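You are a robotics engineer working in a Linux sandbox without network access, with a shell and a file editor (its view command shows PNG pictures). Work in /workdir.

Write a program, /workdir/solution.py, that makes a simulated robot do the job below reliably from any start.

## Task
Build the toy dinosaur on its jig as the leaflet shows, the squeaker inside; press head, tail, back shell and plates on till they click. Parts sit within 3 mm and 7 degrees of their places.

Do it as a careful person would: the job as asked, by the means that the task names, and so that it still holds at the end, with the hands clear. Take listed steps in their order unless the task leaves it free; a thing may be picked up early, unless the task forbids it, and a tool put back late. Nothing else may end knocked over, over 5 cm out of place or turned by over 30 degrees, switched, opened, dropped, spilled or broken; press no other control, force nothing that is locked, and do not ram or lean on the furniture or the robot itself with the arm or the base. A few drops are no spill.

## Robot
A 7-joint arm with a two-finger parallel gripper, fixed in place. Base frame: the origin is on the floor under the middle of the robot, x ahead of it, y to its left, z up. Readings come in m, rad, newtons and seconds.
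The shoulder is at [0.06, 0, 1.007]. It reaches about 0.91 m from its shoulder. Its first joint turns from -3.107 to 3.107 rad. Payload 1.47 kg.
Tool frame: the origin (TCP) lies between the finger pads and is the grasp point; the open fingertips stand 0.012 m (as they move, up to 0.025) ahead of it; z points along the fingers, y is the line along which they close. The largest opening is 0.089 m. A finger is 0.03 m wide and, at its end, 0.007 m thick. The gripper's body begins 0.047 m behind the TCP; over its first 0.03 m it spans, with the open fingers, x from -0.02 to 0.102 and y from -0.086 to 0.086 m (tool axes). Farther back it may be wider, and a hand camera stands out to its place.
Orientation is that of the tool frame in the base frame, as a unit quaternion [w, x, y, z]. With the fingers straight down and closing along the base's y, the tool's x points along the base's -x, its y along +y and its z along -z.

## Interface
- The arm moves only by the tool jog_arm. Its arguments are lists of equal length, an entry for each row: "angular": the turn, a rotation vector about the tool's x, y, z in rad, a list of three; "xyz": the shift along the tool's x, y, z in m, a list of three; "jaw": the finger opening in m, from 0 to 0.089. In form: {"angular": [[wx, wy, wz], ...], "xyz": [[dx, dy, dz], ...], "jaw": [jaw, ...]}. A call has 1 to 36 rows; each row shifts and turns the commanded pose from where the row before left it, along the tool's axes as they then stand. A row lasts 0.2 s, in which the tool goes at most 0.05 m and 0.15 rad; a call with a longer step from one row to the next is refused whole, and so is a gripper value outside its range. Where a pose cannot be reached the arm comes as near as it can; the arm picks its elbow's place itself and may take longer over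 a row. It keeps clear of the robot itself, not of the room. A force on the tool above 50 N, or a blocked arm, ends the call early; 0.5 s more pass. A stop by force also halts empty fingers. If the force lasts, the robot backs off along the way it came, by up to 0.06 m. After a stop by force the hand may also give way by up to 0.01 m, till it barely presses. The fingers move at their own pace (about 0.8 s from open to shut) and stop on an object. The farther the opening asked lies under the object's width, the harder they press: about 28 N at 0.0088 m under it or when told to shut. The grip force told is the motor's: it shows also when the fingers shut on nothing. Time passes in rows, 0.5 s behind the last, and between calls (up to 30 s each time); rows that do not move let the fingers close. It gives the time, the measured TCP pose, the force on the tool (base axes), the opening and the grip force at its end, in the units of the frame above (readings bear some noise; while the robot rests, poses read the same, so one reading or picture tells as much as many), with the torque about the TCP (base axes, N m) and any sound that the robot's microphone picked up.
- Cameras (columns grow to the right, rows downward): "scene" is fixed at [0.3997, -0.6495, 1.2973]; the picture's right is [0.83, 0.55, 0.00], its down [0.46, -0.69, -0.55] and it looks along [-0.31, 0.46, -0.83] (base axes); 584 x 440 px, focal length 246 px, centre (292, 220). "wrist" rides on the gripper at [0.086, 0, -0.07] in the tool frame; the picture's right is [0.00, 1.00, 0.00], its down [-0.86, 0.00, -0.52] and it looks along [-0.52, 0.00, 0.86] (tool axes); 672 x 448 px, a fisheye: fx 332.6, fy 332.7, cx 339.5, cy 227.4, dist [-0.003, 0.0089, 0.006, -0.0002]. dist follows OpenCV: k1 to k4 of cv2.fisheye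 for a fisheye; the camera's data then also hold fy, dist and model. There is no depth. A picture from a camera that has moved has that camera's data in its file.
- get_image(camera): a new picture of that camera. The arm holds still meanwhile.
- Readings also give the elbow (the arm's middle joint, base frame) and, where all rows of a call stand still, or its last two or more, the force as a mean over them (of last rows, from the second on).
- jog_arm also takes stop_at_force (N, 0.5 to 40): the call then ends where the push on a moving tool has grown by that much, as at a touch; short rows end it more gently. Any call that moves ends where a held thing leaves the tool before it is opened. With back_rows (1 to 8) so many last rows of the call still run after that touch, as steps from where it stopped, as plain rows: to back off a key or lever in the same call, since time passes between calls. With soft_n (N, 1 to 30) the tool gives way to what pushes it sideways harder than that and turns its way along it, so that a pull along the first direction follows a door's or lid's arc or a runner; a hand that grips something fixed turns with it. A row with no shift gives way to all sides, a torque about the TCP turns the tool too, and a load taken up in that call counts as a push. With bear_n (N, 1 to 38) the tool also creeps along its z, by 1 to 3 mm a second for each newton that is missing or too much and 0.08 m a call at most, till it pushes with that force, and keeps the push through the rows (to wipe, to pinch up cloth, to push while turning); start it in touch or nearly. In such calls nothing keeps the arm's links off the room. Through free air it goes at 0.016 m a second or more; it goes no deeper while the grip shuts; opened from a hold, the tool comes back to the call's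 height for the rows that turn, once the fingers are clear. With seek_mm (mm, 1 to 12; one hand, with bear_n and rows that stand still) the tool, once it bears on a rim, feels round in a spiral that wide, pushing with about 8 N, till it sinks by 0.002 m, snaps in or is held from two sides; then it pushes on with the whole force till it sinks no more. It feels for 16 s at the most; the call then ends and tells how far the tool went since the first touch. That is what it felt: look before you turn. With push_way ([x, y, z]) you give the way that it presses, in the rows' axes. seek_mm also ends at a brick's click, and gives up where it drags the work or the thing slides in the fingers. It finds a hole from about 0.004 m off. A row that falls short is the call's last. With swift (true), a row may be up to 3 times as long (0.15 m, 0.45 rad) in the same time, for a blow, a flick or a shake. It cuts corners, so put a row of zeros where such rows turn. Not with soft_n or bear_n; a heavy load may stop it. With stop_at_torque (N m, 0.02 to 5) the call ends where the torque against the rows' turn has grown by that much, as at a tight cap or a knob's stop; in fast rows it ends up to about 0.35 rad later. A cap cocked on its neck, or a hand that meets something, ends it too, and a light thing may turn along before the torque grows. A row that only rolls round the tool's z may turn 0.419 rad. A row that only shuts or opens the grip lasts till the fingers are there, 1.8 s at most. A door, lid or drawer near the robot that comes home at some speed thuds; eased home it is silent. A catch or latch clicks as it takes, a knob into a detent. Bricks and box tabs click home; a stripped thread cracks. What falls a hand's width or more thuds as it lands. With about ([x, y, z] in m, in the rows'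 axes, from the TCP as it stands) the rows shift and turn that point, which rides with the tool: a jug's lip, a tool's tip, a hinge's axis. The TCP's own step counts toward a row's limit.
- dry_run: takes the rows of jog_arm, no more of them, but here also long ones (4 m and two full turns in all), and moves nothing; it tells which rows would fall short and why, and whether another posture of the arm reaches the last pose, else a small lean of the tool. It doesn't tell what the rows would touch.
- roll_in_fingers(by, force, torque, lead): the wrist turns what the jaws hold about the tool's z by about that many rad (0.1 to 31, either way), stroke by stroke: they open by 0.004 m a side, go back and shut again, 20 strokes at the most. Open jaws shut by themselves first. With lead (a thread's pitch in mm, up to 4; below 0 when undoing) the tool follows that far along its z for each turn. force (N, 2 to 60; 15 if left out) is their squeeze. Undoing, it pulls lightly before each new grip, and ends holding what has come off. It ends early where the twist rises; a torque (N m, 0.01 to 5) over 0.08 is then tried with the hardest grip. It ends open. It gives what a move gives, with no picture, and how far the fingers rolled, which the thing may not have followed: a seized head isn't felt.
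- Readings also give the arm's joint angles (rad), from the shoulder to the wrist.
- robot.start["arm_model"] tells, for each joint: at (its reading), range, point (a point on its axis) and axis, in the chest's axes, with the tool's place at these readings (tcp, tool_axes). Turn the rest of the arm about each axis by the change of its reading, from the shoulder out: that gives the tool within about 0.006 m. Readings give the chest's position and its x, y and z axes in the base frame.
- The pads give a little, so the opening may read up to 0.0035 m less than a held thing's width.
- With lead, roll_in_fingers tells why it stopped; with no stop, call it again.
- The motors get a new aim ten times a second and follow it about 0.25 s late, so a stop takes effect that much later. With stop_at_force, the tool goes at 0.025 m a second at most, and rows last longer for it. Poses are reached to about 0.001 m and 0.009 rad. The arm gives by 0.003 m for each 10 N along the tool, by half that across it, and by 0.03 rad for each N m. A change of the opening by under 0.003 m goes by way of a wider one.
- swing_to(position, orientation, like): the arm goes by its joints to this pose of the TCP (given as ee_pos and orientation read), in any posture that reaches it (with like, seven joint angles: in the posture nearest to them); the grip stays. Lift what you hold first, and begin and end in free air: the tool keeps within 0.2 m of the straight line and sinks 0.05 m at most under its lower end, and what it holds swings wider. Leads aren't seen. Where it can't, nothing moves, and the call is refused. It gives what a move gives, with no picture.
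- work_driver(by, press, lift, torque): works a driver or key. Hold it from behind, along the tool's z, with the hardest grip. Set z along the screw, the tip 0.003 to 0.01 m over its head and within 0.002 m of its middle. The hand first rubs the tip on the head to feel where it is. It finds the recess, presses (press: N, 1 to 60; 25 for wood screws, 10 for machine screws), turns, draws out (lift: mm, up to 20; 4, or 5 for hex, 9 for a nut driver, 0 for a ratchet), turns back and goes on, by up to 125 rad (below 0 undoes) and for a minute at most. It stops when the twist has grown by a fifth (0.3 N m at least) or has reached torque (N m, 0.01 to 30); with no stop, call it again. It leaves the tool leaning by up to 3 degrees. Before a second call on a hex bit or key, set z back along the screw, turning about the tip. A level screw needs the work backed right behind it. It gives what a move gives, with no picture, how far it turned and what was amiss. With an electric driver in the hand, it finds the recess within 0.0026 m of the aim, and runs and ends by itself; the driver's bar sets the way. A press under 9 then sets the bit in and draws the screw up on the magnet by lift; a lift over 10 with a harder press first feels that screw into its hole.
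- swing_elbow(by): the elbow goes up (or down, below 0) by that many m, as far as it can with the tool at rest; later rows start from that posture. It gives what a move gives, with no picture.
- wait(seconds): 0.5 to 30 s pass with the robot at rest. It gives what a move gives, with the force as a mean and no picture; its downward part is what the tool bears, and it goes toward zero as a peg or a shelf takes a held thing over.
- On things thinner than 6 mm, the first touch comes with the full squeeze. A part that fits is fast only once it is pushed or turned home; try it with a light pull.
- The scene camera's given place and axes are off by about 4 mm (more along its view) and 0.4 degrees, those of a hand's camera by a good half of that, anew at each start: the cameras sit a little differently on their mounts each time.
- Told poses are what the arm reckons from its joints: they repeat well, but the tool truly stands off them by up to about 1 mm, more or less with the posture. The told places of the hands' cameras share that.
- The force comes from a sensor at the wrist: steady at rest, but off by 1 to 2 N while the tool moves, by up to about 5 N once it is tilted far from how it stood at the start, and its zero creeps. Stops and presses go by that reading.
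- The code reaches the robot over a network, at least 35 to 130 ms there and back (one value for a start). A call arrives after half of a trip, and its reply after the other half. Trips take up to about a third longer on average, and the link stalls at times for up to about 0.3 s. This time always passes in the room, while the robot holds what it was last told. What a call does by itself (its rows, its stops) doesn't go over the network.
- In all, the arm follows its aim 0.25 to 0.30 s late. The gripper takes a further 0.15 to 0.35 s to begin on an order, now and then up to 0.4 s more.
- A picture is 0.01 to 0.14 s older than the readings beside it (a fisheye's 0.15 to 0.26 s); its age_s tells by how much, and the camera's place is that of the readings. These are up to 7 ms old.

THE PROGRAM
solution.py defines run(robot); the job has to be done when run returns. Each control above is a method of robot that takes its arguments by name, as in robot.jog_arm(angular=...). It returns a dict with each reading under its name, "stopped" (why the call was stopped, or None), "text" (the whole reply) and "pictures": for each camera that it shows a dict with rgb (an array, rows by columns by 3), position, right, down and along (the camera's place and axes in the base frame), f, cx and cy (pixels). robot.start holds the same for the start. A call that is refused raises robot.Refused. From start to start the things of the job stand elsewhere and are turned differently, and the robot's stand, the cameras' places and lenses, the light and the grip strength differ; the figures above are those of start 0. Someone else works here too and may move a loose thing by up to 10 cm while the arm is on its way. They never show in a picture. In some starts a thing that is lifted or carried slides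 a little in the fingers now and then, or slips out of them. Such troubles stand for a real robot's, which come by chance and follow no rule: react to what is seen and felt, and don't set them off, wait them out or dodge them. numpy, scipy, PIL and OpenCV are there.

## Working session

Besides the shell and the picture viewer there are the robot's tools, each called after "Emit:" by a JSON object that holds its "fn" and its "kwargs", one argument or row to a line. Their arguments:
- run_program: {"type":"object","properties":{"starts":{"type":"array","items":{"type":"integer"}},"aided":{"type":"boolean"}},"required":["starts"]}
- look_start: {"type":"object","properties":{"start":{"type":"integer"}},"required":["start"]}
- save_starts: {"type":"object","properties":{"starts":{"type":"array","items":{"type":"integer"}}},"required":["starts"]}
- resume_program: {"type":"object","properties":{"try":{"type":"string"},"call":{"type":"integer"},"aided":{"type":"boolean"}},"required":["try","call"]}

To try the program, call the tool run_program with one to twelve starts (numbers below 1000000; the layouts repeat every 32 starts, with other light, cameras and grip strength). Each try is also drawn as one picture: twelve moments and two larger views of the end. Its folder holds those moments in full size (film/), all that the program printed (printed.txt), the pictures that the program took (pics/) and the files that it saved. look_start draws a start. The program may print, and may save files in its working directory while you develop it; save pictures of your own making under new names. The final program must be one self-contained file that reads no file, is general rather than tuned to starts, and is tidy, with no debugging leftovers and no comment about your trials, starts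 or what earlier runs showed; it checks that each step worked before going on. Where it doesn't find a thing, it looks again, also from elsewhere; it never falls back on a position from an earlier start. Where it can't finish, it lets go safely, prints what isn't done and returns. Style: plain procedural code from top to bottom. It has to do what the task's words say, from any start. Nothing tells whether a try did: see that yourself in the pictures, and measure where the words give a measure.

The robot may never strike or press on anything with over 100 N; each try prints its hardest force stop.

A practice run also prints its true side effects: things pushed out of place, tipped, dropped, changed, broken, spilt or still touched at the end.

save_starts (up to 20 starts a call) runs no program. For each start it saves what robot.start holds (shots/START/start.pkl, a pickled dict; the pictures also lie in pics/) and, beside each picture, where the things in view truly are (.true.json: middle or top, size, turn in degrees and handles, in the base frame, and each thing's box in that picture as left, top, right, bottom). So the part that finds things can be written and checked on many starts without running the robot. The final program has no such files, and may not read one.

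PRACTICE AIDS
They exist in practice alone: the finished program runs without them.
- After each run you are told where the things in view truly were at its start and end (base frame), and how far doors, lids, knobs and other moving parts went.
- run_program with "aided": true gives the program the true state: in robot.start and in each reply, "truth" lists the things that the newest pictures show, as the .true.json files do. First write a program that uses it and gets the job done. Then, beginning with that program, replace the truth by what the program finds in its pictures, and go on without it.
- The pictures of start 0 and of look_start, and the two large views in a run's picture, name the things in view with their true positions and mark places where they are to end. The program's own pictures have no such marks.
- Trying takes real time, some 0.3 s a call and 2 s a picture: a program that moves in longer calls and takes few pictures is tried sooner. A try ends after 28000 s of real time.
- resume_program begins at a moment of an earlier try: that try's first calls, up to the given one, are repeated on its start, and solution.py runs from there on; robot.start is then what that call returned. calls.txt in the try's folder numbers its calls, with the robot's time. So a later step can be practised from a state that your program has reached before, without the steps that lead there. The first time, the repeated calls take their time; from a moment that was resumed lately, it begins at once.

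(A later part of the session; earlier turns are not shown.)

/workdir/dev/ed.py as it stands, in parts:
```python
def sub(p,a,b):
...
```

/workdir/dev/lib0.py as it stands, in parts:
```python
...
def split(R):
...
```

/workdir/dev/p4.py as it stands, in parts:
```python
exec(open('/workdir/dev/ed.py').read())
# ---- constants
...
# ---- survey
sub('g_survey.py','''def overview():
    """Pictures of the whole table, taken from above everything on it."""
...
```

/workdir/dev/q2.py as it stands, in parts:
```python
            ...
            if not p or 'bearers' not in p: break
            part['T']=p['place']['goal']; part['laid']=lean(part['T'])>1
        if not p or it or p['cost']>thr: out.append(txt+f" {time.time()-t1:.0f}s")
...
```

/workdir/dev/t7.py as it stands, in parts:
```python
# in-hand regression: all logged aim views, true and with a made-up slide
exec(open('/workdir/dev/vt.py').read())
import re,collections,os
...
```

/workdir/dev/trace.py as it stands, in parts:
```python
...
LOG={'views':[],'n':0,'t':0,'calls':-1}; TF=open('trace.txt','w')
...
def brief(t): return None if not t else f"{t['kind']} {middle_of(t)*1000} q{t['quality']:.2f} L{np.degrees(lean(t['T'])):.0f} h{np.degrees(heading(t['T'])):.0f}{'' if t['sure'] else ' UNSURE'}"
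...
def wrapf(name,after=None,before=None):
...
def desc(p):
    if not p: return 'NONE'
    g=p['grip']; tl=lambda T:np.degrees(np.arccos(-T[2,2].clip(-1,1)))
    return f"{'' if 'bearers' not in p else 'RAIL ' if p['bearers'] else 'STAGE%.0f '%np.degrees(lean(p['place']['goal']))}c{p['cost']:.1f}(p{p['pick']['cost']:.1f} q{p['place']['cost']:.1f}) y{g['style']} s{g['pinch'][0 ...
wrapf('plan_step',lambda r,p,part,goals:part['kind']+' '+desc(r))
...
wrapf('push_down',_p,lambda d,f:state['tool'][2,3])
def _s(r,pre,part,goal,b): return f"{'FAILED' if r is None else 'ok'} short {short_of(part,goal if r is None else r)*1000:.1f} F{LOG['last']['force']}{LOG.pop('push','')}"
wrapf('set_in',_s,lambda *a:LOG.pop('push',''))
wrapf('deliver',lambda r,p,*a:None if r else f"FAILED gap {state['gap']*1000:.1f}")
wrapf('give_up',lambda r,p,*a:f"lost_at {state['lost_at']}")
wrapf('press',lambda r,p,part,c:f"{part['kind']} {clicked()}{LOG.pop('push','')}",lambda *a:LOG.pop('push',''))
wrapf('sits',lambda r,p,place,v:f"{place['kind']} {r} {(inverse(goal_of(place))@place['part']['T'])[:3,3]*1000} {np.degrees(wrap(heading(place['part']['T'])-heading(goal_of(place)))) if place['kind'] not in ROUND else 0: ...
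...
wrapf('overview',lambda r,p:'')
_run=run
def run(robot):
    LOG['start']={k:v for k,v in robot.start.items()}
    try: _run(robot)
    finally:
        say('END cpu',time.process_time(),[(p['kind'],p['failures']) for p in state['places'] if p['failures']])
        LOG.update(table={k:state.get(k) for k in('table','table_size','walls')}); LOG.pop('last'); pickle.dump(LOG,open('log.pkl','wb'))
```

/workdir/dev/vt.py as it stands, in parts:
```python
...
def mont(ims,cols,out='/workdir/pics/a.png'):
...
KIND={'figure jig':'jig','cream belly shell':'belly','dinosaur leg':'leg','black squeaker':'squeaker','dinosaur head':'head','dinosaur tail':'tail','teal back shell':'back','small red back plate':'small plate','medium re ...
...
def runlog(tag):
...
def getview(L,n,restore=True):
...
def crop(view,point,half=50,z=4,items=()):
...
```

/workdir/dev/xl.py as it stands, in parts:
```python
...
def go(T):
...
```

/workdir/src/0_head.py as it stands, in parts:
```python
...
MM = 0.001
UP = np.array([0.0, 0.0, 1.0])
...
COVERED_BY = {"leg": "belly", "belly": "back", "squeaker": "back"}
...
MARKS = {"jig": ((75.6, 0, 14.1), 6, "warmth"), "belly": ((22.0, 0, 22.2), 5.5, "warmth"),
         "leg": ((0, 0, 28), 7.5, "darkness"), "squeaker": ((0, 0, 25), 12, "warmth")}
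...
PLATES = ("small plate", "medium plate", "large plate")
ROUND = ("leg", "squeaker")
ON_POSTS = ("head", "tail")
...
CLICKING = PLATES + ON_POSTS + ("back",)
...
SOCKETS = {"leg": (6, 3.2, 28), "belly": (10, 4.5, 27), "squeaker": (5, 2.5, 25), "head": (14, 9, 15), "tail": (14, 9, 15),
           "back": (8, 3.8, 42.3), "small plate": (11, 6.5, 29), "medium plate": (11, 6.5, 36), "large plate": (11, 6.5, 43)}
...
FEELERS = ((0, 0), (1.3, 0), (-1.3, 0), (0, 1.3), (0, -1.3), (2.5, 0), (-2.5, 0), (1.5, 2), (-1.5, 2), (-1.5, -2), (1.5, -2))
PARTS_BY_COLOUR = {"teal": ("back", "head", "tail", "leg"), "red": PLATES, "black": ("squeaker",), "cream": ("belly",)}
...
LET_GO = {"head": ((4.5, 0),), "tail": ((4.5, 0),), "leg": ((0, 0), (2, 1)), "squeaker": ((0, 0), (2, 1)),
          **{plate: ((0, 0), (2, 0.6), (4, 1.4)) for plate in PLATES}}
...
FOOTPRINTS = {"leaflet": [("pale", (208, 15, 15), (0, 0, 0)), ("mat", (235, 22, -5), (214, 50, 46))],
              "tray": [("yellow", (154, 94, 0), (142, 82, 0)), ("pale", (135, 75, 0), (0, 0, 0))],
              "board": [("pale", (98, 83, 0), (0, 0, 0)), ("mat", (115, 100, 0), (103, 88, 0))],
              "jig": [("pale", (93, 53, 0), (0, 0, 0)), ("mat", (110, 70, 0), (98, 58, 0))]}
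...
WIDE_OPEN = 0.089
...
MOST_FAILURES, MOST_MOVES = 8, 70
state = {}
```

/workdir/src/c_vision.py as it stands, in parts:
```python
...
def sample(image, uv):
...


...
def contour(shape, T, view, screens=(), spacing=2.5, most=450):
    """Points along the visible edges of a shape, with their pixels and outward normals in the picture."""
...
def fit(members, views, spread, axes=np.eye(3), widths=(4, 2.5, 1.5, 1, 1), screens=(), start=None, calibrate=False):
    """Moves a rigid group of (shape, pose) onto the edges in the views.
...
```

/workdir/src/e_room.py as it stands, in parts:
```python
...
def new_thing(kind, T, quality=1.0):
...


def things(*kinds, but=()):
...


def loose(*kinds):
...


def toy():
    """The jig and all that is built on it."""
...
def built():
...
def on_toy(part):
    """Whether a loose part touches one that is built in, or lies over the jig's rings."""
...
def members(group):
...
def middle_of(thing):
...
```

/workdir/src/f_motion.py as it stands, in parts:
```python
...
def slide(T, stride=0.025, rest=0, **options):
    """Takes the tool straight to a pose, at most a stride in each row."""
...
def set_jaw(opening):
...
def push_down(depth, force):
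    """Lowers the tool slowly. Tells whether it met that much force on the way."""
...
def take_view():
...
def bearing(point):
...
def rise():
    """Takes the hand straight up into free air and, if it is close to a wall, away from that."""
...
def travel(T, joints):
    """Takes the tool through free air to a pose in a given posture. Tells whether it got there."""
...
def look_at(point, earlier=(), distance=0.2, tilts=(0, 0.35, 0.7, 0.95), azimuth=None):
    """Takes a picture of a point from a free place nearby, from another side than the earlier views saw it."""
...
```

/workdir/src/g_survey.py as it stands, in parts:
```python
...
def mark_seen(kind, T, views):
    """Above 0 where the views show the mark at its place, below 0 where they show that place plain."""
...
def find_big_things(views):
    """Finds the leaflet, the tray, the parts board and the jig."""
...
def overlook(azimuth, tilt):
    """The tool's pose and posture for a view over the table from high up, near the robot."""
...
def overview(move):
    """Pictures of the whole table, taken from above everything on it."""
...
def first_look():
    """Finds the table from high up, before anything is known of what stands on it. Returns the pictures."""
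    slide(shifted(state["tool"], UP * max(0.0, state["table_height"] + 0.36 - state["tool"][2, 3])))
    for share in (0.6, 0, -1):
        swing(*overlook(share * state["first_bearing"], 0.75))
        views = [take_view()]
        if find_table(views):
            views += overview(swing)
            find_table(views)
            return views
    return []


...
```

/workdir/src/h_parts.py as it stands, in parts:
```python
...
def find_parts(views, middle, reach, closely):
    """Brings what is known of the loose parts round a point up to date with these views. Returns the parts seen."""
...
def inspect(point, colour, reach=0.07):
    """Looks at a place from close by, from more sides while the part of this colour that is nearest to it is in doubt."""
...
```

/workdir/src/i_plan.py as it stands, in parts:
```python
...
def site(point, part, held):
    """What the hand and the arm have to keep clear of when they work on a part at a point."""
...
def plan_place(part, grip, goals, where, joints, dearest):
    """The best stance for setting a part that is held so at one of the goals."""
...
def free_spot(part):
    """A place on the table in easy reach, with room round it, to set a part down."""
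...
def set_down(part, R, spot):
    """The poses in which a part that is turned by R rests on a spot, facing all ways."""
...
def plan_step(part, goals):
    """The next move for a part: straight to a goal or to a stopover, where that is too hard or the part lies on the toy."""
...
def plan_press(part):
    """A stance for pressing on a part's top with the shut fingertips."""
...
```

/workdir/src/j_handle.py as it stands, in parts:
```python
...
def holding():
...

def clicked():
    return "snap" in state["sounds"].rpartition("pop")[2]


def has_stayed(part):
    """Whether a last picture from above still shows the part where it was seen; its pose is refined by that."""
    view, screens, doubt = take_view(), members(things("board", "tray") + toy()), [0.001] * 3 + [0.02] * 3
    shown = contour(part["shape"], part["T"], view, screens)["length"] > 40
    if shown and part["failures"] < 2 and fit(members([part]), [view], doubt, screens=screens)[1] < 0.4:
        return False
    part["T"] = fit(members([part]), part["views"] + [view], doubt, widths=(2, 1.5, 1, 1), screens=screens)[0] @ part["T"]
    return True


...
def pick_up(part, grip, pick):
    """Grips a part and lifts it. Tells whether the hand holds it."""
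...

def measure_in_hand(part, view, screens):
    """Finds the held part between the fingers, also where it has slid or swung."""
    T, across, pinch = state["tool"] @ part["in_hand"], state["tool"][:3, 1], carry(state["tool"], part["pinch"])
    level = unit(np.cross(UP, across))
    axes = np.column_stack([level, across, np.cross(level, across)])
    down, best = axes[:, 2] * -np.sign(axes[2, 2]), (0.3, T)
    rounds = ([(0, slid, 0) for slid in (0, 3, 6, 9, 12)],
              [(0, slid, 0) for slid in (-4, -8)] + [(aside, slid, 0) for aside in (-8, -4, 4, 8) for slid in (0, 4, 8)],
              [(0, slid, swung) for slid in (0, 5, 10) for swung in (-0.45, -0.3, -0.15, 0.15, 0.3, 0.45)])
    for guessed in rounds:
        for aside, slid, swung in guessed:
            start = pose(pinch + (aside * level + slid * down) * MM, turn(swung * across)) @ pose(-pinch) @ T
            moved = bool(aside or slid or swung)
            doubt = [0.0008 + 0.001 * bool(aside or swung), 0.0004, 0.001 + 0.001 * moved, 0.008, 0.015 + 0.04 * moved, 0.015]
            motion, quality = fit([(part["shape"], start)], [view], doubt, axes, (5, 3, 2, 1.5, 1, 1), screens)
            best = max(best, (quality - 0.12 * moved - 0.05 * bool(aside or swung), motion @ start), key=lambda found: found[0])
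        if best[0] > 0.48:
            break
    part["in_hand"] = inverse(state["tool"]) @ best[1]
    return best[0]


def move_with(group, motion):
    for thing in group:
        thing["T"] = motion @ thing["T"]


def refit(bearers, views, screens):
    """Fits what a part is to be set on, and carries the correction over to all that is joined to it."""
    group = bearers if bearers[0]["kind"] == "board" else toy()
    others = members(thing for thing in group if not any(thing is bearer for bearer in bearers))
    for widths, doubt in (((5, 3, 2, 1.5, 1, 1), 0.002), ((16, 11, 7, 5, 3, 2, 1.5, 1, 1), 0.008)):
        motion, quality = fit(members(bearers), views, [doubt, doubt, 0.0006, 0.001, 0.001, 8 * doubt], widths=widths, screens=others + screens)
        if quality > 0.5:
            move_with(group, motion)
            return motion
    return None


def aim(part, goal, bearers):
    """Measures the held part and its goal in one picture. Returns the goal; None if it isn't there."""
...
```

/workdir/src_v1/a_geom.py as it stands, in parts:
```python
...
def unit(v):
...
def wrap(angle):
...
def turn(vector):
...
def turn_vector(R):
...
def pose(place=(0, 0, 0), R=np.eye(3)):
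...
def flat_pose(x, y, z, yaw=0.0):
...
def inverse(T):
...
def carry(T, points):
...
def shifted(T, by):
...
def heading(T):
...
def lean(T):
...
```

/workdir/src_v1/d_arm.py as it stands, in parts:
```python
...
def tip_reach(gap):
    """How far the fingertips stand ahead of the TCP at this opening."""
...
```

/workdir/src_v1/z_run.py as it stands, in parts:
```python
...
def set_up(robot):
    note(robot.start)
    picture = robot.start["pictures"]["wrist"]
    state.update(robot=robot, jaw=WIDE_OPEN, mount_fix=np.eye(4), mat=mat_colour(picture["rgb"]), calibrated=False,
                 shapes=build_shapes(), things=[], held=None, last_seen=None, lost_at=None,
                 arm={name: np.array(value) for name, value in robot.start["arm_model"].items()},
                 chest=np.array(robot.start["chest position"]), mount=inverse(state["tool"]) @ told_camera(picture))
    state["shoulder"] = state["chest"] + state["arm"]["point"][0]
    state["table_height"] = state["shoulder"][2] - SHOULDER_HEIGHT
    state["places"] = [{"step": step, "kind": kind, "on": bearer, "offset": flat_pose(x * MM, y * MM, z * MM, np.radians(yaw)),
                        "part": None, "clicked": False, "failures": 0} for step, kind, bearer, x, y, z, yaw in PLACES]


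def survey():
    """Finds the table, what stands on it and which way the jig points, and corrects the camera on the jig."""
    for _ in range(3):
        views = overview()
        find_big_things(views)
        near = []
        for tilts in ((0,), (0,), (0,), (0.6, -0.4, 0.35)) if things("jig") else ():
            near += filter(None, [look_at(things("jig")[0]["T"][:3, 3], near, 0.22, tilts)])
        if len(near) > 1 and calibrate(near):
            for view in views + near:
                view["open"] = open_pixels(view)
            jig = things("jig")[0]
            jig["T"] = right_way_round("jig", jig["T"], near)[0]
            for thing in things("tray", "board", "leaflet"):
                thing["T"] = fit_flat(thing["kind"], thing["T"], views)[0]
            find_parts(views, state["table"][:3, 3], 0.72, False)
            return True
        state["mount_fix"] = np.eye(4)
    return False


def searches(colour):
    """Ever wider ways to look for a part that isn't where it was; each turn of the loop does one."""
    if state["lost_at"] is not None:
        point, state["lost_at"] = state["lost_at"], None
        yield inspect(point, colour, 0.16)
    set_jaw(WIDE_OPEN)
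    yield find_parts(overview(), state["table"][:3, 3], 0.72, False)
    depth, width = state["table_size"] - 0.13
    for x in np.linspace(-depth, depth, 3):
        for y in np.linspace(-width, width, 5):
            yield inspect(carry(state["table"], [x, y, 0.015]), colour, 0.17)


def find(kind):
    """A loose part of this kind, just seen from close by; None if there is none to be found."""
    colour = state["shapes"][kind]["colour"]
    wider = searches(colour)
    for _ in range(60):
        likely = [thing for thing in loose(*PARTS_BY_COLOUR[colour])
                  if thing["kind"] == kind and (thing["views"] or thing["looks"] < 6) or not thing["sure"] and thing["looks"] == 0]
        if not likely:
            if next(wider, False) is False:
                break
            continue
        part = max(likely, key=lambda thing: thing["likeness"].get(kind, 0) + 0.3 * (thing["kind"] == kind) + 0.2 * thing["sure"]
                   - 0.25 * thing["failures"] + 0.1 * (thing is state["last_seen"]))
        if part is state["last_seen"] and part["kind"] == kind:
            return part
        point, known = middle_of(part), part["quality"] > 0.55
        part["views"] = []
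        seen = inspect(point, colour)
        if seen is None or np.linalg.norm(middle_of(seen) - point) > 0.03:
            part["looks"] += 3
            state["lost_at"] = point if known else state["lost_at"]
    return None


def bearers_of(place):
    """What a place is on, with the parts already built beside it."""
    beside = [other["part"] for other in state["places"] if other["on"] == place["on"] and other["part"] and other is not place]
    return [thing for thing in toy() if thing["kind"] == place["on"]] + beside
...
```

```bash
cd /workdir && cat > dev/p5.py <<'EOF'
exec(open('/workdir/dev/ed.py').read())
sub('g_survey.py','''    for share in (0.6, 0, -1):
        swing(*overlook(share * state["first_bearing"], 0.75))''','''    for azimuth in np.multiply((0.6, 0, -1), bearing(state["tool"][:3, 3])):
        swing(*overlook(azimuth, 0.75))''')
s=open('/workdir/src/j_handle.py').read()
def cut(s,a,b,new): 
    i=s.index(a); j=s.index(b) if b else len(s); return s[:i]+new+s[j:]
s=cut(s,'def clicked','def has_stayed','')
s=cut(s,'def measure_in_hand',None,'''def measure_in_hand(part, view, screens):
    """Finds the held part between the fingers, also where it has slid or swung."""
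    T, across, pinch = state["tool"] @ part["in_hand"], state["tool"][:3, 1], carry(state["tool"], part["pinch"])
    level = unit(np.cross(UP, across))
    axes = np.column_stack([level, across, np.cross(level, across)])
    down, best = axes[:, 2] * -np.sign(axes[2, 2]), (0.3, T)
    rounds = ([(0, slid, 0) for slid in (0, 3, 6, 9, 12)],
              [(0, slid, 0) for slid in (-4, -8)] + [(aside, slid, 0) for aside in (-8, -4, 4, 8) for slid in (0, 4, 8)],
              [(0, slid, swung) for slid in (0, 5, 10) for swung in (-0.45, -0.3, -0.15, 0.15, 0.3, 0.45)])
    for guessed in rounds:
        for aside, slid, swung in guessed:
            start = pose(pinch + (aside * level + slid * down) * MM, turn(swung * across)) @ pose(-pinch) @ T
            moved = bool(aside or slid or swung)
            doubt = [0.0008 + 0.001 * bool(aside or swung), 0.0004, 0.001 + 0.001 * moved, 0.008, 0.015 + 0.04 * moved, 0.015]
            motion, quality = fit([(part["shape"], start)], [view], doubt, axes, (5, 3, 2, 1.5, 1, 1), screens)
            placed = carry(start @ inverse(T), pinch)
            strain = max(0, np.linalg.norm(carry(motion, placed) - placed) / MM - 1.5)
            best = max(best, (quality - 0.1 * moved - 0.05 * bool(aside or swung) - 0.08 * strain, motion @ start), key=lambda found: found[0])
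        if best[0] > 0.48:
            break
    part["in_hand"] = inverse(state["tool"]) @ best[1]
    return best[0]


def locate(group, views, screens):
    """How far things that are joined stand off from where they were taken to be; None if the views don't show them."""
    others = members(thing for thing in toy() if not any(thing is other for other in group))
    for widths, doubt in (((5, 3, 2, 1.5, 1, 1), 0.001), ((16, 11, 7, 5, 3, 2, 1.5, 1, 1), 0.008)):
        motion, quality = fit(members(group), views, [doubt, doubt, 0.0006, 0.001, 0.001, 10 * doubt], widths=widths, screens=others + screens)
        if quality > 0.5:
            return motion
    return None


def aim(part, goal, bearers):
    """Measures the held part and its goal in one picture. Returns the goal as seen; None if it isn't there."""
    view = take_view()
    if not holding():
        return None
    measure_in_hand(part, view, members(bearers))
    motion = locate(bearers, [view], [(part["shape"], state["tool"] @ part["in_hand"])]) if bearers else np.eye(4)
    return None if motion is None else motion @ goal


def short_of(part, goal):
    """How far the held part is above its goal."""
    return (state["tool"] @ part["in_hand"])[2, 3] - goal[2, 3]


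def hover(part, goal, height, aside=(0, 0)):
    """Brings the part over its goal, or a little aside (mm along and across the camera's line). Tells whether it was free to go."""
    across = unit(state["tool"][:3, 1] * [1, 1, 0])
    T = shifted(goal, UP * height + (aside[0] * np.cross(across, UP) + aside[1] * across) * MM) @ inverse(part["in_hand"])
    if slide(T, stride=0.005, rest=1, stop_at_force=5)["stopped"]:
        slide(shifted(state["tool"], UP * 8 * MM), stride=0.004)
        return False
    return True


def push_in(part, goal, clicks):
    """Lowers the held part from just over its socket. Tells whether it went in. A head or tail is only started on its post."""
    inside, before = SOCKETS[part["kind"]][1] * MM, state["clicks"]
    if part["kind"] in ON_POSTS:
        push_down(short_of(part, goal) - LET_GO[part["kind"]][0][0] * MM, 3)
        return short_of(part, goal) < inside
    for force in (3, 5, 8):
        if not push_down(short_of(part, goal) + 9 * MM, force) or not holding():
            return False
        short = short_of(part, goal)
        if state["clicks"] > before:
            return True
        if short < 1.2 * MM and not clicks or force > 3 and short > inside:
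            break
    return short < inside


def set_in(part, goal, seen, bearers):
    """Sets the held part into its socket, feeling round where it meets the rim. Returns its pose there, or None."""
    entry, clicks = SOCKETS[part["kind"]][0] * MM, part["kind"] in CLICKING and bearers[0]["kind"] != "board"
    blocked = 0
    for aside in FEELERS:
        blocked += not hover(part, seen, entry + 6 * MM)
        seen = aim(part, goal, bearers)
        if seen is None or blocked > 2:
            break
        if hover(part, seen, entry + 4 * MM, aside) and push_in(part, seen, clicks):
            return seen
        slide(shifted(state["tool"], UP * max(0, entry + 6 * MM - short_of(part, seen))), stride=0.004)
    return None


def let_go(part, T, opening):
    """Opens the fingers and draws the hand up, out of reach of the part."""
    set_jaw(max(opening, state["gap"] + 4.5 * MM))
    state["held"], part["T"], part["sure"], part["views"] = None, T, False, []
    slide(shifted(state["tool"], UP * 0.02), stride=0.008)
    rise()


def deliver(part, place, bearers):
    """Carries the held part to where it goes, sets it there and lets go. Tells whether all that went well."""
    seen = aim(part, place["goal"], bearers) if travel(place["above"], place["joints"]) and holding() else None
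    if seen is None:
        return False
    hover(part, seen, short_of(part, seen))
    if bearers:
        seen = set_in(part, place["goal"], seen, bearers)
    elif hover(part, seen, 16 * MM):
        push_down(short_of(part, seen) + 12 * MM, 2.5)
    if seen is None or not holding():
        return False
    let_go(part, seen, place["opening"])
    return True


def give_up(part):
    """Frees the hand after a move that went wrong: it sets the part down, or notes where the part fell."""
    if holding():
        rise()
        measure_in_hand(part, take_view(), [])
        spot, grip = free_spot(part), {"in_hand": part["in_hand"], "width": state["gap"]}
        for R in (np.eye(3), part["T"][:3, :3], (state["tool"] @ part["in_hand"])[:3, :3]):
            place = holding() and plan_place(part, grip, set_down(part, R, spot), site(spot, part, True), state["joints"], 20)
            if place and deliver(part, place, []):
                return
    part["T"] = state["tool"] @ part["in_hand"]
    state.update(held=None, things=things(but=[part]), lost_at=np.append(middle_of(part)[:2], state["table_height"] + 0.015))
    slide(shifted(state["tool"], UP * 0.02))
    rise()


def press(part):
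    """Presses a part home with the shut fingertips, harder each time, till it clicks."""
    stance, before = plan_press(part), state["clicks"]
    set_jaw(0)
    if stance and travel(stance["above"], stance["joints"]):
        slide(shifted(stance["tool"], UP * 12 * MM), stride=0.005, stop_at_force=4)
        for force in (3, 6, 9, 12, 16)[:5 if part["kind"] in ON_POSTS + ("back",) else 2]:
            if not push_down(state["tool"][2, 3] - stance["tool"][2, 3] + 9 * MM, force) or state["clicks"] != before:
                break
        rise()
''')
open('/workdir/src/j_handle.py','w').write(s)

s=open('/workdir/src/z_run.py').read()
s=s.replace('''last_seen=None, lost_at=None,''','''last_seen=None, lost_at=None, upset=False,''').replace('''"part": None, "clicked": False, "failures": 0}''','''"part": None, "failures": 0}''')
s=s.replace('''        views = overview()
        find_big_things(views)
''','''        views = first_look()
        if not views:
            break
        find_big_things(views)
''')
s=cut(s,'def searches',None,'''def searches(colour):
    """Ever wider ways to look for a part that isn't where it was; each turn of the loop does one."""
    set_jaw(WIDE_OPEN)
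    yield find_parts(overview(travel), state["table"][:3, 3], 0.72, False)
    for x, y in ((0, 0.07), (0.09, 0.03), (0, -0.07), (-0.09, -0.03)):
        yield inspect(carry(things("jig")[0]["T"], [x, y, 0.025]), colour, 0.1)
    depth, width = state["table_size"] - 0.13
    for x in np.linspace(-depth, depth, 3):
        for y in np.linspace(-width, width, 5):
            yield inspect(carry(state["table"], [x, y, 0.015]), colour, 0.17)


def promise(thing, kind):
    """How much a loose thing is worth going to for a part of this kind; one that lies on the jig comes first."""
    near_jig = np.linalg.norm((middle_of(thing) - things("jig")[0]["T"][:3, 3])[:2]) < 0.1
    return (thing["likeness"].get(kind, 0) + (thing["kind"] == kind) * (0.3 + 0.8 * near_jig) + 0.1 * (thing is state["last_seen"])
            + (0.2 if thing["sure"] else -0.1 * thing["looks"]) - 0.25 * thing["failures"])


def find(kind):
    """A loose part of this kind, just seen from close by; None if there is none to be found."""
    colour = state["shapes"][kind]["colour"]
    wider, least = searches(colour), 0.55
    for _ in range(70):
        if state["lost_at"] is not None:
            point, state["lost_at"] = state["lost_at"], None
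            inspect(point, colour, 0.16)
            state["last_seen"] = None
        likely = [thing for thing in loose(*PARTS_BY_COLOUR[colour]) if not thing["sure"] and thing["looks"] == 0
                  or thing["kind"] == kind and (thing["looks"] < 2 or thing["views"] and thing["quality"] > least)]
        if not likely:
            if next(wider, False) is False:
                if least == 0:
                    break
                least = 0
            continue
        part = max(likely, key=lambda thing: promise(thing, kind))
        if part is state["last_seen"] and part["kind"] == kind and (part["sure"] or part["looks"] > 1):
            return part
        point, known = middle_of(part), part["quality"] > 0.55
        part["views"] = []
        seen = inspect(point, colour)
        if seen is None or np.linalg.norm(middle_of(seen) - point) > 0.03:
            part["looks"] += 1
            state["lost_at"] = point if known else None
    return None


def bearers_of(place):
    """What a place is on, with the parts already built beside it."""
    beside = [other["part"] for other in state["places"] if other["on"] == place["on"] and other["part"] and other is not place]
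    return [thing for thing in toy() if thing["kind"] == place["on"]] + beside


def goal_of(place):
    return bearers_of(place)[0]["T"] @ place["offset"]


def filled(*kinds):
    return [place for place in state["places"] if place["part"] and (not kinds or place["kind"] in kinds)]


def all_clicked():
    return state["clicks"] >= len(filled(*CLICKING))


def look_over(point, bearers, screens):
    """Two pictures of a point on the toy. The toy's pose is corrected by what they show of the bearers."""
    set_jaw(WIDE_OPEN)
    views = []
    for _ in range(2):
        views += filter(None, [look_at(point, views, 0.18)])
    motion = locate(bearers, views, screens)
    for thing in toy() if motion is not None else ():
        thing["T"] = motion @ thing["T"]
    return views


def colour_shown(shape, T, views, screens):
    """The share of a part's outline that has the part's colour just inside it."""
    inside = [np.zeros(1)]
    for view in views:
        line = contour(shape, T, view, screens)
        inside.append(sample(view["maps"][shape["colour"]], line["uv"] - 3 * line["normal"])[line["outline"]])
    return np.concatenate(inside).mean()


def sits(part, place, views):
    """How a part sits: "home", "near" enough to be pressed home, or "away". Its pose is brought up to date."""
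    kind, shape, goal = part["kind"], part["shape"], goal_of(place)
    screens, swing, found = members(thing for thing in toy() if thing is not part), 0.002 / shape["radius"], []
    for high in (0, 3, 7):
        start = shifted(goal, UP * high * MM)
        motion, quality = fit([(shape, start)], views, [0.002] * 3 + [swing] * 3, widths=(5, 3, 2, 1.5, 1, 1), screens=screens)
        found.append((quality - 0.01 * high, motion @ start))
    quality, T = max(found, key=lambda match: match[0])
    off = (carry(T, shape["middle"]) - carry(goal, shape["middle"])) / MM
    askew = lean(inverse(goal) @ T) if kind in ROUND else np.linalg.norm(turn_vector(inverse(goal) @ T))
    slack = 2 if kind in CLICKING else 1
    if (quality < 0.45 or np.linalg.norm(off[:2]) > 2.5 * slack or abs(off[2]) > 9 or askew > 0.2 * slack
            or colour_shown(shape, T, views, screens) < 0.3 or kind in MARKS and mark_seen(kind, T, views) < -0.5 and not part["built"]):
        return "away"
    part["T"] = flat_pose(*T[:3, 3], heading(T))
    return "home" if np.linalg.norm(off) < 2.3 and askew < 0.09 else "near"


def check(place):
    """Looks at a part in its place and presses it where it isn't home. One that is elsewhere counts as loose again."""
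    part = place["part"]
    for presses in range(3):
        verdict = sits(part, place, look_over(middle_of(part), bearers_of(place), members([part])))
        if verdict == "home" or verdict == "near" and part["kind"] in CLICKING and all_clicked():
            return
        if verdict == "away" and presses:
            break
        if verdict == "near" and presses < 2:
            press(part)
    place.update(part=None, failures=place["failures"] + 1)
    part.update(built=False, sure=False, views=[], looks=0)
    state["lost_at"] = middle_of(part)


def occupy(place, part):
    """Counts a part as built in, presses it till it clicks and checks it. Parts that rode along on it keep their places."""
    place["part"], part["built"] = part, True
    for rider in filled():
        if rider["step"] > place["step"] and things(rider["on"]):
            rider["part"]["T"] = goal_of(rider)
    if part["kind"] in CLICKING and not all_clicked():
        press(part)
    check(place)


def fill(places):
    """Makes one move toward filling one of these places, which all take the same kind of part."""
    part = find(places[0]["kind"])
    plan = part and plan_step(part, [goal_of(place) for place in places])
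    state.update(last_seen=None, clicks=min(state["clicks"], len(filled(*CLICKING))))
    if not plan:
        places[0]["failures"] += 1 if part else MOST_FAILURES
        if part:
            part["failures"] += 1
        return
    place = min(places, key=lambda place: np.linalg.norm(goal_of(place)[:3, 3] - plan["place"]["goal"][:3, 3]))
    state["upset"] = on_toy(part)
    if not (pick_up(part, plan["grip"], plan["pick"]) and deliver(part, plan["place"], plan.get("bearers", bearers_of(place)))):
        place["failures"] += 1
        part["failures"] += 1
        if state["held"]:
            give_up(part)
            state["upset"] = True
    elif "stop" in plan:
        place["failures"] += 0.25
        part.update(stops=part["stops"] + (plan["stop"],), failures=-1, looks=0)
    else:
        occupy(place, part)


def review(step):
    """Looks the toy over as far as it is built, since one part may have disturbed another or have fallen onto it."""
    top = max(toy(), key=lambda thing: thing["T"][2, 3])["T"][2, 3]
    views = look_over(np.append(things("jig")[0]["T"][:2, 3], top + 0.015), things("jig"), [])
    state["upset"] = False
    for place in [place for place in state["places"] if place["step"] == step and place["part"] is None]:
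        part = new_thing(place["kind"], goal_of(place))
        if sits(part, place, views) != "away":
            state["things"] = things(but=[thing for thing in loose() if np.linalg.norm(middle_of(thing) - middle_of(part)) < 0.01]) + [part]
            state["lost_at"] = None
            occupy(place, part)
    if any(on_toy(part) and part["quality"] > 0.55 for part in find_parts(views, middle_of(things("jig")[0]), 0.13, True)):
        return
    for place in filled():
        if place["step"] <= step and not filled(COVERED_BY.get(place["kind"])) and sits(place["part"], place, views) != "home":
            check(place)
    for place in filled(*CLICKING)[::-1]:
        if place["step"] == step and not all_clicked():
            press(place["part"])


def build():
    """Fills the places in the leaflet's order. The toy is looked over after a mishap and after each step of several parts."""
    for _ in range(MOST_MOVES):
        empty = [place for place in state["places"] if place["part"] is None]
        if not empty or empty[0]["failures"] >= MOST_FAILURES:
            return
        step = empty[0]["step"]
        fill([place for place in empty if place is empty[0] or place["kind"] == empty[0]["kind"] == "leg"])
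        places = [place for place in state["places"] if place["step"] == step]
        if state["upset"] or len(places) > 1 and all(place["part"] for place in places):
            review(step)


def run(robot):
    set_up(robot)
    if not survey():
        print("Not done: the jig was not found.")
        return
    build()
    set_jaw(WIDE_OPEN)
    travel(*overlook(bearing(state["tool"][:3, 3]), 0.5))
    missing = [place["kind"] for place in state["places"] if place["part"] is None]
    if missing:
        print("Not done, not in place:", ", ".join(missing))
    elif not all_clicked():
        print("All parts are in place, but not every click was heard.")
    else:
        print("The dinosaur is built.")
''')
open('/workdir/src/z_run.py','w').write(s)

s=open('/workdir/dev/trace.py').read()
s=cut(s,"def _s(r,pre","wrapf('deliver'","""def _s(r,pre,part,goal,seen,b): return f"{'FAILED' if r is None else 'ok'} short {short_of(part,goal if r is None else r)*1000:.1f} F{LOG['last']['force']}{LOG.pop('push','')}"
wrapf('set_in',_s,lambda *a:LOG.pop('push',''))
wrapf('hover',lambda r,p,part,g,h,a=(0,0):None if r else f"BLOCKED h{h*1000:.0f} short {short_of(part,g)*1000-8:.1f} F{LOG['last']['force']}")
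""")
s=cut(s,"wrapf('press'","_run=run","""wrapf('press',lambda r,p,part:f"{part['kind']} {state['clicks']>p}{LOG.pop('push','')}",lambda *a:(LOG.pop('push',''),state['clicks'])[1])
wrapf('colour_shown',lambda r,p,*a:LOG.update(cs=r))
wrapf('sits',lambda r,p,part,place,v:None if r=='away' and not part['built'] else f"{place['kind']} {r}{'' if part['built'] else ' ADOPT'} {(inverse(goal_of(place))@part['T'])[:3,3]*1000} {np.degrees(wrap(heading(part['T'])-heading(goal_of(place)))) if place['kind'] not in ROUND else 0:.1f} cs{LOG.pop('cs',-1):.2f}")
wrapf('locate',lambda r,p,b,v,s:'FAILED '+b[0]['kind'] if r is None else None)
wrapf('overview',lambda r,p,m:'')
wrapf('review',lambda r,p,step:f"{step} upset {p} loose near: {[brief(t) for t in loose() if np.linalg.norm(middle_of(t)-middle_of(things('jig')[0]))<0.15]}" if p else None,lambda s:state['upset'])
class TimeUp(Exception): pass
def _limit(*a):
    if LOG['t']>globals().get('LIMIT',1700): raise TimeUp
wrapf('look_at',None,lambda *a,**k:_limit())
""")
s=s.replace("""    try: _run(robot)
""","""    try: _run(robot)
    except TimeUp: print('TIME LIMIT')
""").replace("""{'' if 'bearers' not in p else 'RAIL ' if p['bearers'] else 'STAGE%.0f '%np.degrees(lean(p['place']['goal']))}""","""{'STAGE-'+p['stop'].replace(' ','')+' ' if 'stop' in p else ''}""")
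open('/workdir/dev/trace.py','w').write(s)
for f in('q2.py','t6.py'):
    s=open('/workdir/dev/'+f).read().replace("""{'' if 'bearers' not in p else 'RAIL ' if p['bearers'] else 'STAGE%.0f '%np.degrees(lean(p['place']['goal']))}""","""{p.get('stop','')} """).replace("part['laid']=lean(part['T'])>1","part['stops']+=(p['stop'],)")
    open('/workdir/dev/'+f,'w').write(s)
EOF
python3 dev/p5.py && ./mk.sh dev/trace.py && export OMP_NUM_THREADS=1 && (time python3 dev/t7.py 0 > /tmp/t70.txt 2>&1 & python3 dev/t7.py 1 > /tmp/t71.txt 2>&1; wait); cut -c1-150 /tmp/t70.txt /tmp/t71.txt
```

```text
2076 solution.py
021_start12 44 belly [(0.49, [-1.9, 0.4, 1.0]), (0.5, [-1.9, 0.4, 1.0])]
022_start24 113 medium plate [(0.66, [-0.8, 0.8, 0.9]), (0.6, [-1.5, -0.0, 6.0])]
022_start24 120 small plate [(0.6, [-0.8, 1.0, 0.4]), (0.51, [-0.3, 1.4, 4.8])]
022_start25 104 medium plate [(0.66, [-1.6, 0.6, 1.7]), (0.62, [-2.2, 1.2, 5.9])]
022_start28 94 small plate [(0.62, [0.7, 0.0, -1.7]), (0.58, [0.8, 0.4, 3.8])]
022_start8 24 leg [(0.4, [1.2, 2.6, -0.3]), (0.57, [0.4, 1.7, -0.1])]
022_start8 76 tail [(0.64, [0.2, -0.7, -3.5]), (0.54, [0.2, -1.0, -4.0])]
022_start8 96 small plate [(0.8, [-0.6, -0.3, -0.7]), (0.73, [-1.2, -0.3, -3.8])]
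leg 44 [-0.1  0.1  0.3] [0.7 1.  0.9]
belly 10 [0.  0.1 0.8] [0.8 0.9 0.9]
squeaker 9 [-0.1 -0.3  0.4] [0.6 0.9 0.8]
head 10 [-0.6 -0.2  0.4] [0.8 1.1 1. ]
tail 17 [-0.6 -0.8 -1. ] [0.5 1.1 0.9]
back 8 [-0.3  0.1  3.6] [0.4 0.8 1.1]
small plate 17 [-0.6  0.  -0. ] [0.8 0.9 0.9]
medium plate 19 [-0.5 -0.   0.5] [0.8 0.8 1. ]
large plate 8 [ 0.1 -0.3  0.9] [0.8 1.  0.7]
021_start12 59 squeaker [(0.5, [-1.0, -0.1, 0.2]), (0.4, [-0.9, -0.1, 0.4])]
021_start12 98 medium plate [(0.66, [-1.4, -1.9, -1.7]), (0.47, [-1.1, -2.2, 4.3])]
022_start24 112 medium plate [(0.55, [-1.1, 0.3, -0.6]), (0.55, [-1.8, -0.5, 4.3])]
022_start24 119 small plate [(0.6, [-0.5, 1.3, 0.5]), (0.54, [0.0, 1.9, 4.9])]
022_start25 12 leg [(0.47, [1.4, 1.1, 2.2]), (0.66, [0.3, -0.0, 0.8])]
022_start25 105 medium plate [(0.75, [-1.6, 0.4, 2.7]), (0.63, [-2.2, 1.0, 6.8])]
022_start28 95 small plate [(0.74, [1.3, 0.3, -1.2]), (0.65, [1.3, 0.4, 3.6])]
022_start8 35 leg [(0.85, [0.1, -0.2, 0.2]), (0.77, [0.9, -0.4, 4.1])]
022_start8 95 small plate [(0.77, [-0.4, -0.1, -0.9]), (0.73, [0.7, -0.1, 3.9])]
leg 42 [-0.1 -0.1  0.7] [0.8 0.9 0.7]
belly 10 [-0.6 -0.4  0.5] [0.8 1.  0.7]
squeaker 9 [ 0.2 -0.4  1. ] [0.7 0.7 0.7]
head 11 [-0.4 -0.1  0.5] [0.6 1.  1. ]
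tail 17 [-0.7 -0.7 -1.1] [0.8 0.9 0.7]
back 9 [ 0.1 -0.4  4.5] [0.5 1.1 0.9]
small plate 17 [-0.6  0.2 -0.1] [0.8 1.2 0.9]
medium plate 18 [-0.6  0.2  0.5] [0.9 1.  1.1]
large plate 8 [-0.3 -1.   0.7] [0.8 1.  1.2]
real	0m42.003s
user	0m40.410s
sys	0m0.706s
```

```bash
cd /workdir && sed -i 's/quality - 0.1 \* moved/quality - 0.05 * moved/' src/j_handle.py && export OMP_NUM_THREADS=1 && (python3 dev/t7.py 0 > /tmp/t70.txt 2>&1 & python3 dev/t7.py 1 > /tmp/t71.txt 2>&1; wait); grep -h start /tmp/t70.txt /tmp/t71.txt | cut -c1-150
```

```text
022_start24 113 medium plate [(0.66, [-0.8, 0.8, 0.9]), (0.6, [-1.5, -0.0, 6.0])]
022_start25 104 medium plate [(0.66, [-1.6, 0.6, 1.7]), (0.62, [-2.2, 1.2, 5.9])]
022_start28 94 small plate [(0.62, [0.7, 0.0, -1.7]), (0.58, [0.8, 0.4, 3.8])]
022_start8 24 leg [(0.45, [1.2, 2.6, -0.3]), (0.62, [0.4, 1.7, -0.1])]
022_start8 76 tail [(0.64, [0.2, -0.7, -3.5]), (0.59, [0.2, -1.0, -4.0])]
022_start8 96 small plate [(0.8, [-0.6, -0.3, -0.7]), (0.78, [-1.2, -0.3, -3.8])]
021_start12 59 squeaker [(0.5, [-1.0, -0.1, 0.2]), (0.45, [-0.9, -0.1, 0.4])]
022_start24 112 medium plate [(0.55, [-1.1, 0.3, -0.6]), (0.55, [-1.8, -0.5, 4.3])]
022_start8 95 small plate [(0.77, [-0.4, -0.1, -0.9]), (0.73, [0.7, -0.1, 3.9])]
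```

```bash
cd /workdir && export OMP_NUM_THREADS=1 && (python3 dev/q2.py 5.5 $(seq 0 2 31) > /tmp/q0.txt 2>&1 & python3 dev/q2.py 5.5 $(seq 1 2 31) > /tmp/q1.txt 2>&1; wait); cat /tmp/q0.txt /tmp/q1.txt | sed 's/([^)]*)//g' | cut -c1-330
```

```text
0 small r0.76 L0 >  c6.1 y0 s6 d5 t20/15 8s
8 leg r0.58 L92 >  c7.9 y0 s-3 d3 t17/75 6s | leg r0.50 L93 >  c9.6 y0 s-12 d3 t48/45 5s | small r0.81 L0 > slot c8.7 y2.5 s0 d2 t30/30 >  c1.6 y0 s6 d4 t0/0 11s
10 medium r0.84 L0 > slot c9.2 y2.5 s-8 d4 t45/45 >  c1.1 y0 s-6 d7 t0/0 8s
18 back r0.75 L0 > upright c9.0 y4 s0 d5 t8/8 >  c0.8 y0 s0 d4 t0/0 5s | small r0.43 L90 >  c10.5 y2.5 s12 d2 t0/90 3s | medium r0.54 L90 > lying c19.2 y2.5 s8 d2 t0/0 > slot c12.3 y2.5 s-12 d2 t60/30 >  c0.9 y0 s6 d7 t0/0 9s
20 small r0.83 L0 > slot c9.7 y2.5 s3 d2 t30/30 >  c1.5 y0 s-6 d4 t0/0 13s
24 tail r0.35 L0 > upright c11.1 y4 s8 d2 t18/18 >  c3.4 y0 s6 d3 t15/15 19s
26 small r0.66 L90 > lying c18.6 y2.5 s0 d2 t0/0 > slot c13.1 y2.5 s-12 d2 t60/30 >  c1.6 y0 s-6 d4 t0/0 14s
28 medium r0.69 L90 > lying c18.8 y2.5 s0 d2 t0/0 > slot c12.3 y2.5 s-12 d2 t60/30 >  c1.0 y0 s-6 d7 t0/0 15s | small r0.85 L0 > slot c10.6 y2.5 s3 d2 t30/30 >  c1.6 y0 s-6 d4 t0/0 6s
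1 medium r0.71 L90 > lying c20.2 y2.5 s-3 d2 t0/0 > slot c12.2 y2.5 s-12 d2 t60/30 >  c1.0 y0 s6 d7 t0/0 11s | small r0.83 L0 >  c6.7 y0 s3 d2 t45/45 6s
3 small r0.52 L76 >  c6.8 y0 s-12 d2 t61/15 3s
5 small r0.83 L0 > slot c8.7 y2.5 s0 d2 t30/30 >  c1.5 y0 s6 d4 t0/0 6s
7 medium r0.85 L0 >  c8.6 y0 s-8 d3 t60/60 6s
15 small r0.68 L76 >  c8.4 y0 s-10 d2 t1/75 2s
17 small r0.46 L76 >  c6.3 y0 s-12 d2 t61/15 4s
21 medium r0.87 L0 > slot c11.7 y2.5 s-8 d4 t45/45 >  c1.1 y0 s-6 d7 t0/0 7s
23 small r0.85 L0 >  c10.1 y0 s-8 d4 t60/60 8s
25 leg r0.57 L94 >  c7.1 y0 s-3 d3 t19/75 7s | tail r0.81 L0 > upright c12.1 y4 s-8 d3 t30/30 >  c1.7 y0 s6 d5 t0/0 9s
29 medium r0.61 L90 > lying c19.6 y6 s-3 d3 t0/0 > slot c12.2 y2.5 s-12 d2 t60/30 >  c1.0 y0 s6 d7 t0/0 12s | small r0.85 L0 >  c6.4 y0 s-8 d4 t45/45 5s
31 medium r0.85 L0 >  c8.7 y0 s-8 d3 t60/60 5s
```

```bash
cd /workdir && grep -n -m6 -E "inspect|sits" <(awk '/sits head/{f=1} f' runs/022_start29/trace.txt) | cut -c1-150; grep -m3 -B1 "NONE" runs/022_start8/trace.txt | cut -c1-150; grep -m4 -A3 give_up runs/022_start3/trace.txt | cut -c1-150 | head -5;  grep -E "inspect black" runs/022_start5/trace.txt | head -6 | cut -c1-150
```

```text
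977s c661 v125 inspect red [635.1 322.8 755.2] r0.16 -> small plate [728.5 344.7 743.7] q0.77 L90 h40 views 2 truth [ 0.5 -0.3 -1.3] L90
977s c661 v125 plan_step small plate NONE
986s c667 v127 inspect red [728.5 344.7 743.7] r0.07 -> small plate [727.8 345.  744.4] q0.81 L90 h40 views 2 truth [-0.2  0.  -0.6] L90
986s c667 v127 plan_step small plate NONE
994s c673 v129 inspect red [727.8 345.  744.4] r0.07 -> small plate [727.8 345.2 744.5] q0.79 L90 h40 views 2 truth [-0.2  0.2 -0.5] L90
994s c673 v129 plan_step small plate NONE
109s c55 v14 give_up lost_at [0.4 0.3 0.8]
117s c62 v16 inspect teal [561.4 354.2 754. ] r0.07 -> leg [559.5 351.7 753.2] q0.83 L0 h5 views 2 truth [-0.5 -1.3 -0.8] L0
117s c62 v16 plan_step leg c0.1(p0.0 q0.0) y0 s0 d8 t0/0 m7
128s c69 v17 come_down floor 0.0 miss [-0.3  0.2  0.4]
372s c255 v52 inspect black [669.7 191.8 754.9] r0.07 -> squeaker [669.9 192.5 753.9] q0.81 L13 h176 views 2 truth [-0.1  0.5 -1.1] L14
416s c282 v56 inspect black [619.1 722.3 753. ] r0.07 -> None views 
452s c294 v60 inspect black [464.4 282.9 750.1] r0.07 -> squeaker [464.9 283.9 763.7] q0.48 L0 h-15 UNSURE views 4 truth leg[-1.1  0.9 -4.3] L0
489s c306 v64 inspect black [417.3 252.9 768.3] r0.07 -> squeaker [428.2 257.5 774.9] q0.49 L46 h-87 UNSURE views 4 truth leg[-10.8   1.5   6.9] L0
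553s c318 v68 inspect black [464.9 283.9 763.7] r0.07 -> squeaker [461.8 284.8 757.4] q0.50 L45 h91 UNSURE views 4 truth leg[ -4.2   1.8 -10.6] L0
597s c327 v71 inspect black [454.2 256.4 759.9] r0.07 -> None views 
```

```bash
cd /workdir && cat > dev/t8.py <<'EOF'
exec(open('/workdir/dev/vt.py').read())
def desc(p):
    if not p: return 'NONE'
    g=p['grip']; tl=lambda T:np.degrees(np.arccos(-T[2,2].clip(-1,1)))
    return f"{p.get('stop','')} c{p['cost']:.1f}(p{p['pick']['cost']:.1f} q{p['place']['cost']:.1f}) y{g['style']} s{g['pinch'][0]*1000:.0f} d{(tip_reach(g['width'])-g['pinch'][2])*1000:.0f} t{tl(p['pick']['tool']):.0f}/{tl(p['place']['tool']):.0f} m{(p['pick']['opening']-g['width'])*500:.0f}"
def restore(tag,ns):
    L=runlog(tag); V=[getview(L,n) for n in ns]
    for t in things(): t.setdefault('stops',())
    for t in built():
        p=min((p for p in state['places'] if p['kind']==t['kind'] and not p['part']),key=lambda p:0 if t['kind'] not in PLATES+('leg',) else np.linalg.norm((things(p['on'])[0]['T']@p['offset'])[:3,3]-t['T'][:3,3])); p['part']=t
    return L,V
def truths(v,near,r=0.15): return [(KIND[x['name']],(np.array(x['centre'])*1000).round().tolist(),x['tilt']) for x in v['truth'] if np.linalg.norm(x['centre']-near)<r and KIND[x['name']] not in FOOTPRINTS]
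if __name__=='__main__':
    L,V=restore('022_start8',[127,128]); t0=time.time(); seen=find_parts(V,np.array([.728,.345,.745]),0.07,True); print([brief(t) for t in seen],time.time()-t0)
    part=seen[-1]; print(desc(plan_step(part,[goal_of([p for p in state['places'] if not p['part']][0])])),time.time()-t0)
    L,V=restore('022_start5',[56,57]); t0=time.time(); print([brief(t) for t in find_parts(V,np.array([.464,.283,.75]),0.07,True)],time.time()-t0)
    import re
    l=[x for x in open('/workdir/runs/022_start29/trace.txt') if 'head' in x or 'inspect teal' in x]
    print(''.join(x[:130]+'\n' for x in l[4:12]))
EOF
OMP_NUM_THREADS=1 python3 dev/t8.py
```

```text
['small plate [727.8 345.2 744.8] q0.79 L90 h40'] 0.5121209621429443
lying c24.6(p4.0 q1.0) y6 s12 d3 t15/15 m7 3.6566355228424072
['squeaker [467.7 288.6 760.3] q0.47 L8 h-11 UNSURE', 'squeaker [447.1 265.6 803.6] q0.45 L148 h2 UNSURE', 'tail [382.5 211.  790.1] q0.50 L49 h2 UNSURE'] 20.30630326271057
216s c133 v31 inspect teal [ 379.7 -537.6  762.6] r0.07 -> leg [ 380.6 -538.   759.2] q0.75 L1 h42 views 2 truth [-0.4 -1.  -0.8] 
266s c172 v38 inspect teal [536.6 104.6 758.9] r0.07 -> head [536.8 103.7 757.7] q0.73 L0 h-113 views 2 truth [-0.2 -1.3 -1.3] L0

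278s c178 v40 inspect teal [304.5  10.6 753. ] r0.07 -> tail [308.3   7.2 753.3] q0.79 L0 h-4 views 2 truth [ 0.3 -0.8 -1.7] L0

290s c184 v42 inspect teal [505.2 231.8 768.1] r0.07 -> back [504.8 228.6 768.9] q0.80 L2 h5 views 2 truth [-0.2 -1.4  2.9] L2

305s c192 v44 inspect teal [ 575.2 -682.9  752.5] r0.16 -> leg [ 621.5 -601.3  753.5] q0.80 L0 h3 views 2 truth [ 0.5 -0.3 -0.5] L
458s c314 v67 inspect teal [536.8 103.7 757.7] r0.07 -> head [537.  103.9 757.7] q0.73 L0 h-113 views 2 truth [ 0.  -1.1 -1.3] L0

458s c314 v67 plan_step head c2.8(p0.0 q0.1) y2 s-3 d6 t0/0 m7

543s c357 v75 inspect teal [ 492.5 -122.5  761.1] r0.07 -> None views 
```

```bash
cd /workdir && cat > dev/t9.py <<'EOF'
exec(open('/workdir/dev/t8.py').read().split("if __name__")[0])
L,V=restore('022_start29',[72,73,74]); p=np.array([.4925,-.1225,.7611])
print(truths(V[-1],p)); print([brief(t) for t in built()])
t0=time.time(); seen=find_parts(V[:2],p,0.16,True); print([brief(t) for t in seen],time.time()-t0)
mont([crop(v,p+[0,0,.02],110,2,members(seen)) for v in V],3)
EOF
OMP_NUM_THREADS=1 python3 dev/t9.py; awk '/plan_step head/{f=1} f' runs/022_start29/trace.txt | sed -n 2,14p | cut -c1-170
```

```text
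[('belly', [441.0, -102.0, 759.0], 0), ('leg', [488.0, -253.0, 768.0], 0), ('leg', [556.0, -245.0, 768.0], 0), ('squeaker', [442.0, -102.0, 774.0], 0), ('head', [494.0, -122.0, 791.0], 17)]
['leg [ 493.  -290.5  767.1] q0.79 L0 h13 UNSURE', 'leg [ 556.2 -246.4  767.7] q0.73 L0 h10 UNSURE', 'leg [ 487.2 -252.6  767.1] q0.75 L0 h10 UNSURE', 'leg [ 560.8 -276.8  767.8] q0.80 L0 h8 UNSURE', 'belly [ 524.  -267.1  791.1] q0.87 L0 h8 UNSURE', 'squeaker [ 524.3 -267.1  806.7] q0.81 L0 h12 UNSURE']
['small plate [ 575.3 -279.1  804.4] q0.65 L132 h28', 'head [ 490.4 -121.2  777.2] q0.69 L165 h-22'] 20.334694862365723
470s c321 v68 come_down floor 0.0 miss [ 0.1 -0.2  0.7]
473s c324 v68 pick_up True gap 27.7/27.0
479s c328 v69 aim hand q0.72 [-1.1  0.8 -1.6] [-0.1  0.3  0.3] truth [-0.4 -0.4 -0.2] L0 goal [0.3 0.9 0.1]
484s c333 v70 aim hand q0.68 [-0.5  0.4 -0.1] [-0.1 -0.1 -0.2] truth [-0.9 -1.3 -0.2] L0 goal [-0.4 -0.4  0.3]
488s c336 v70 set_in FAILED short -1.5 F[1.7, -0.2, 3.9] 3N:14.4 5N:4.6!
488s c336 v70 deliver FAILED gap 27.7
494s c342 v72 aim hand q0.75 [ 0.3  0.  -0.2] [ 0.1 -0.   0. ] truth [-1.2 -0.7  0.3] L10 goal [0. 0. 0.]
501s c347 v72 give_up lost_at None
543s c357 v75 inspect teal [ 492.5 -122.5  761.1] r0.07 -> None views 
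612s c366 v78 inspect teal [ 492.5 -122.5  761.1] r0.16 -> None views 
663s c382 v83 overview 
718s c391 v86 inspect teal [ 490.5 -128.6  754.9] r0.07 -> None views 
762s c401 v89 inspect teal [ 377.5 -662.5  755. ] r0.17 -> None views 
```

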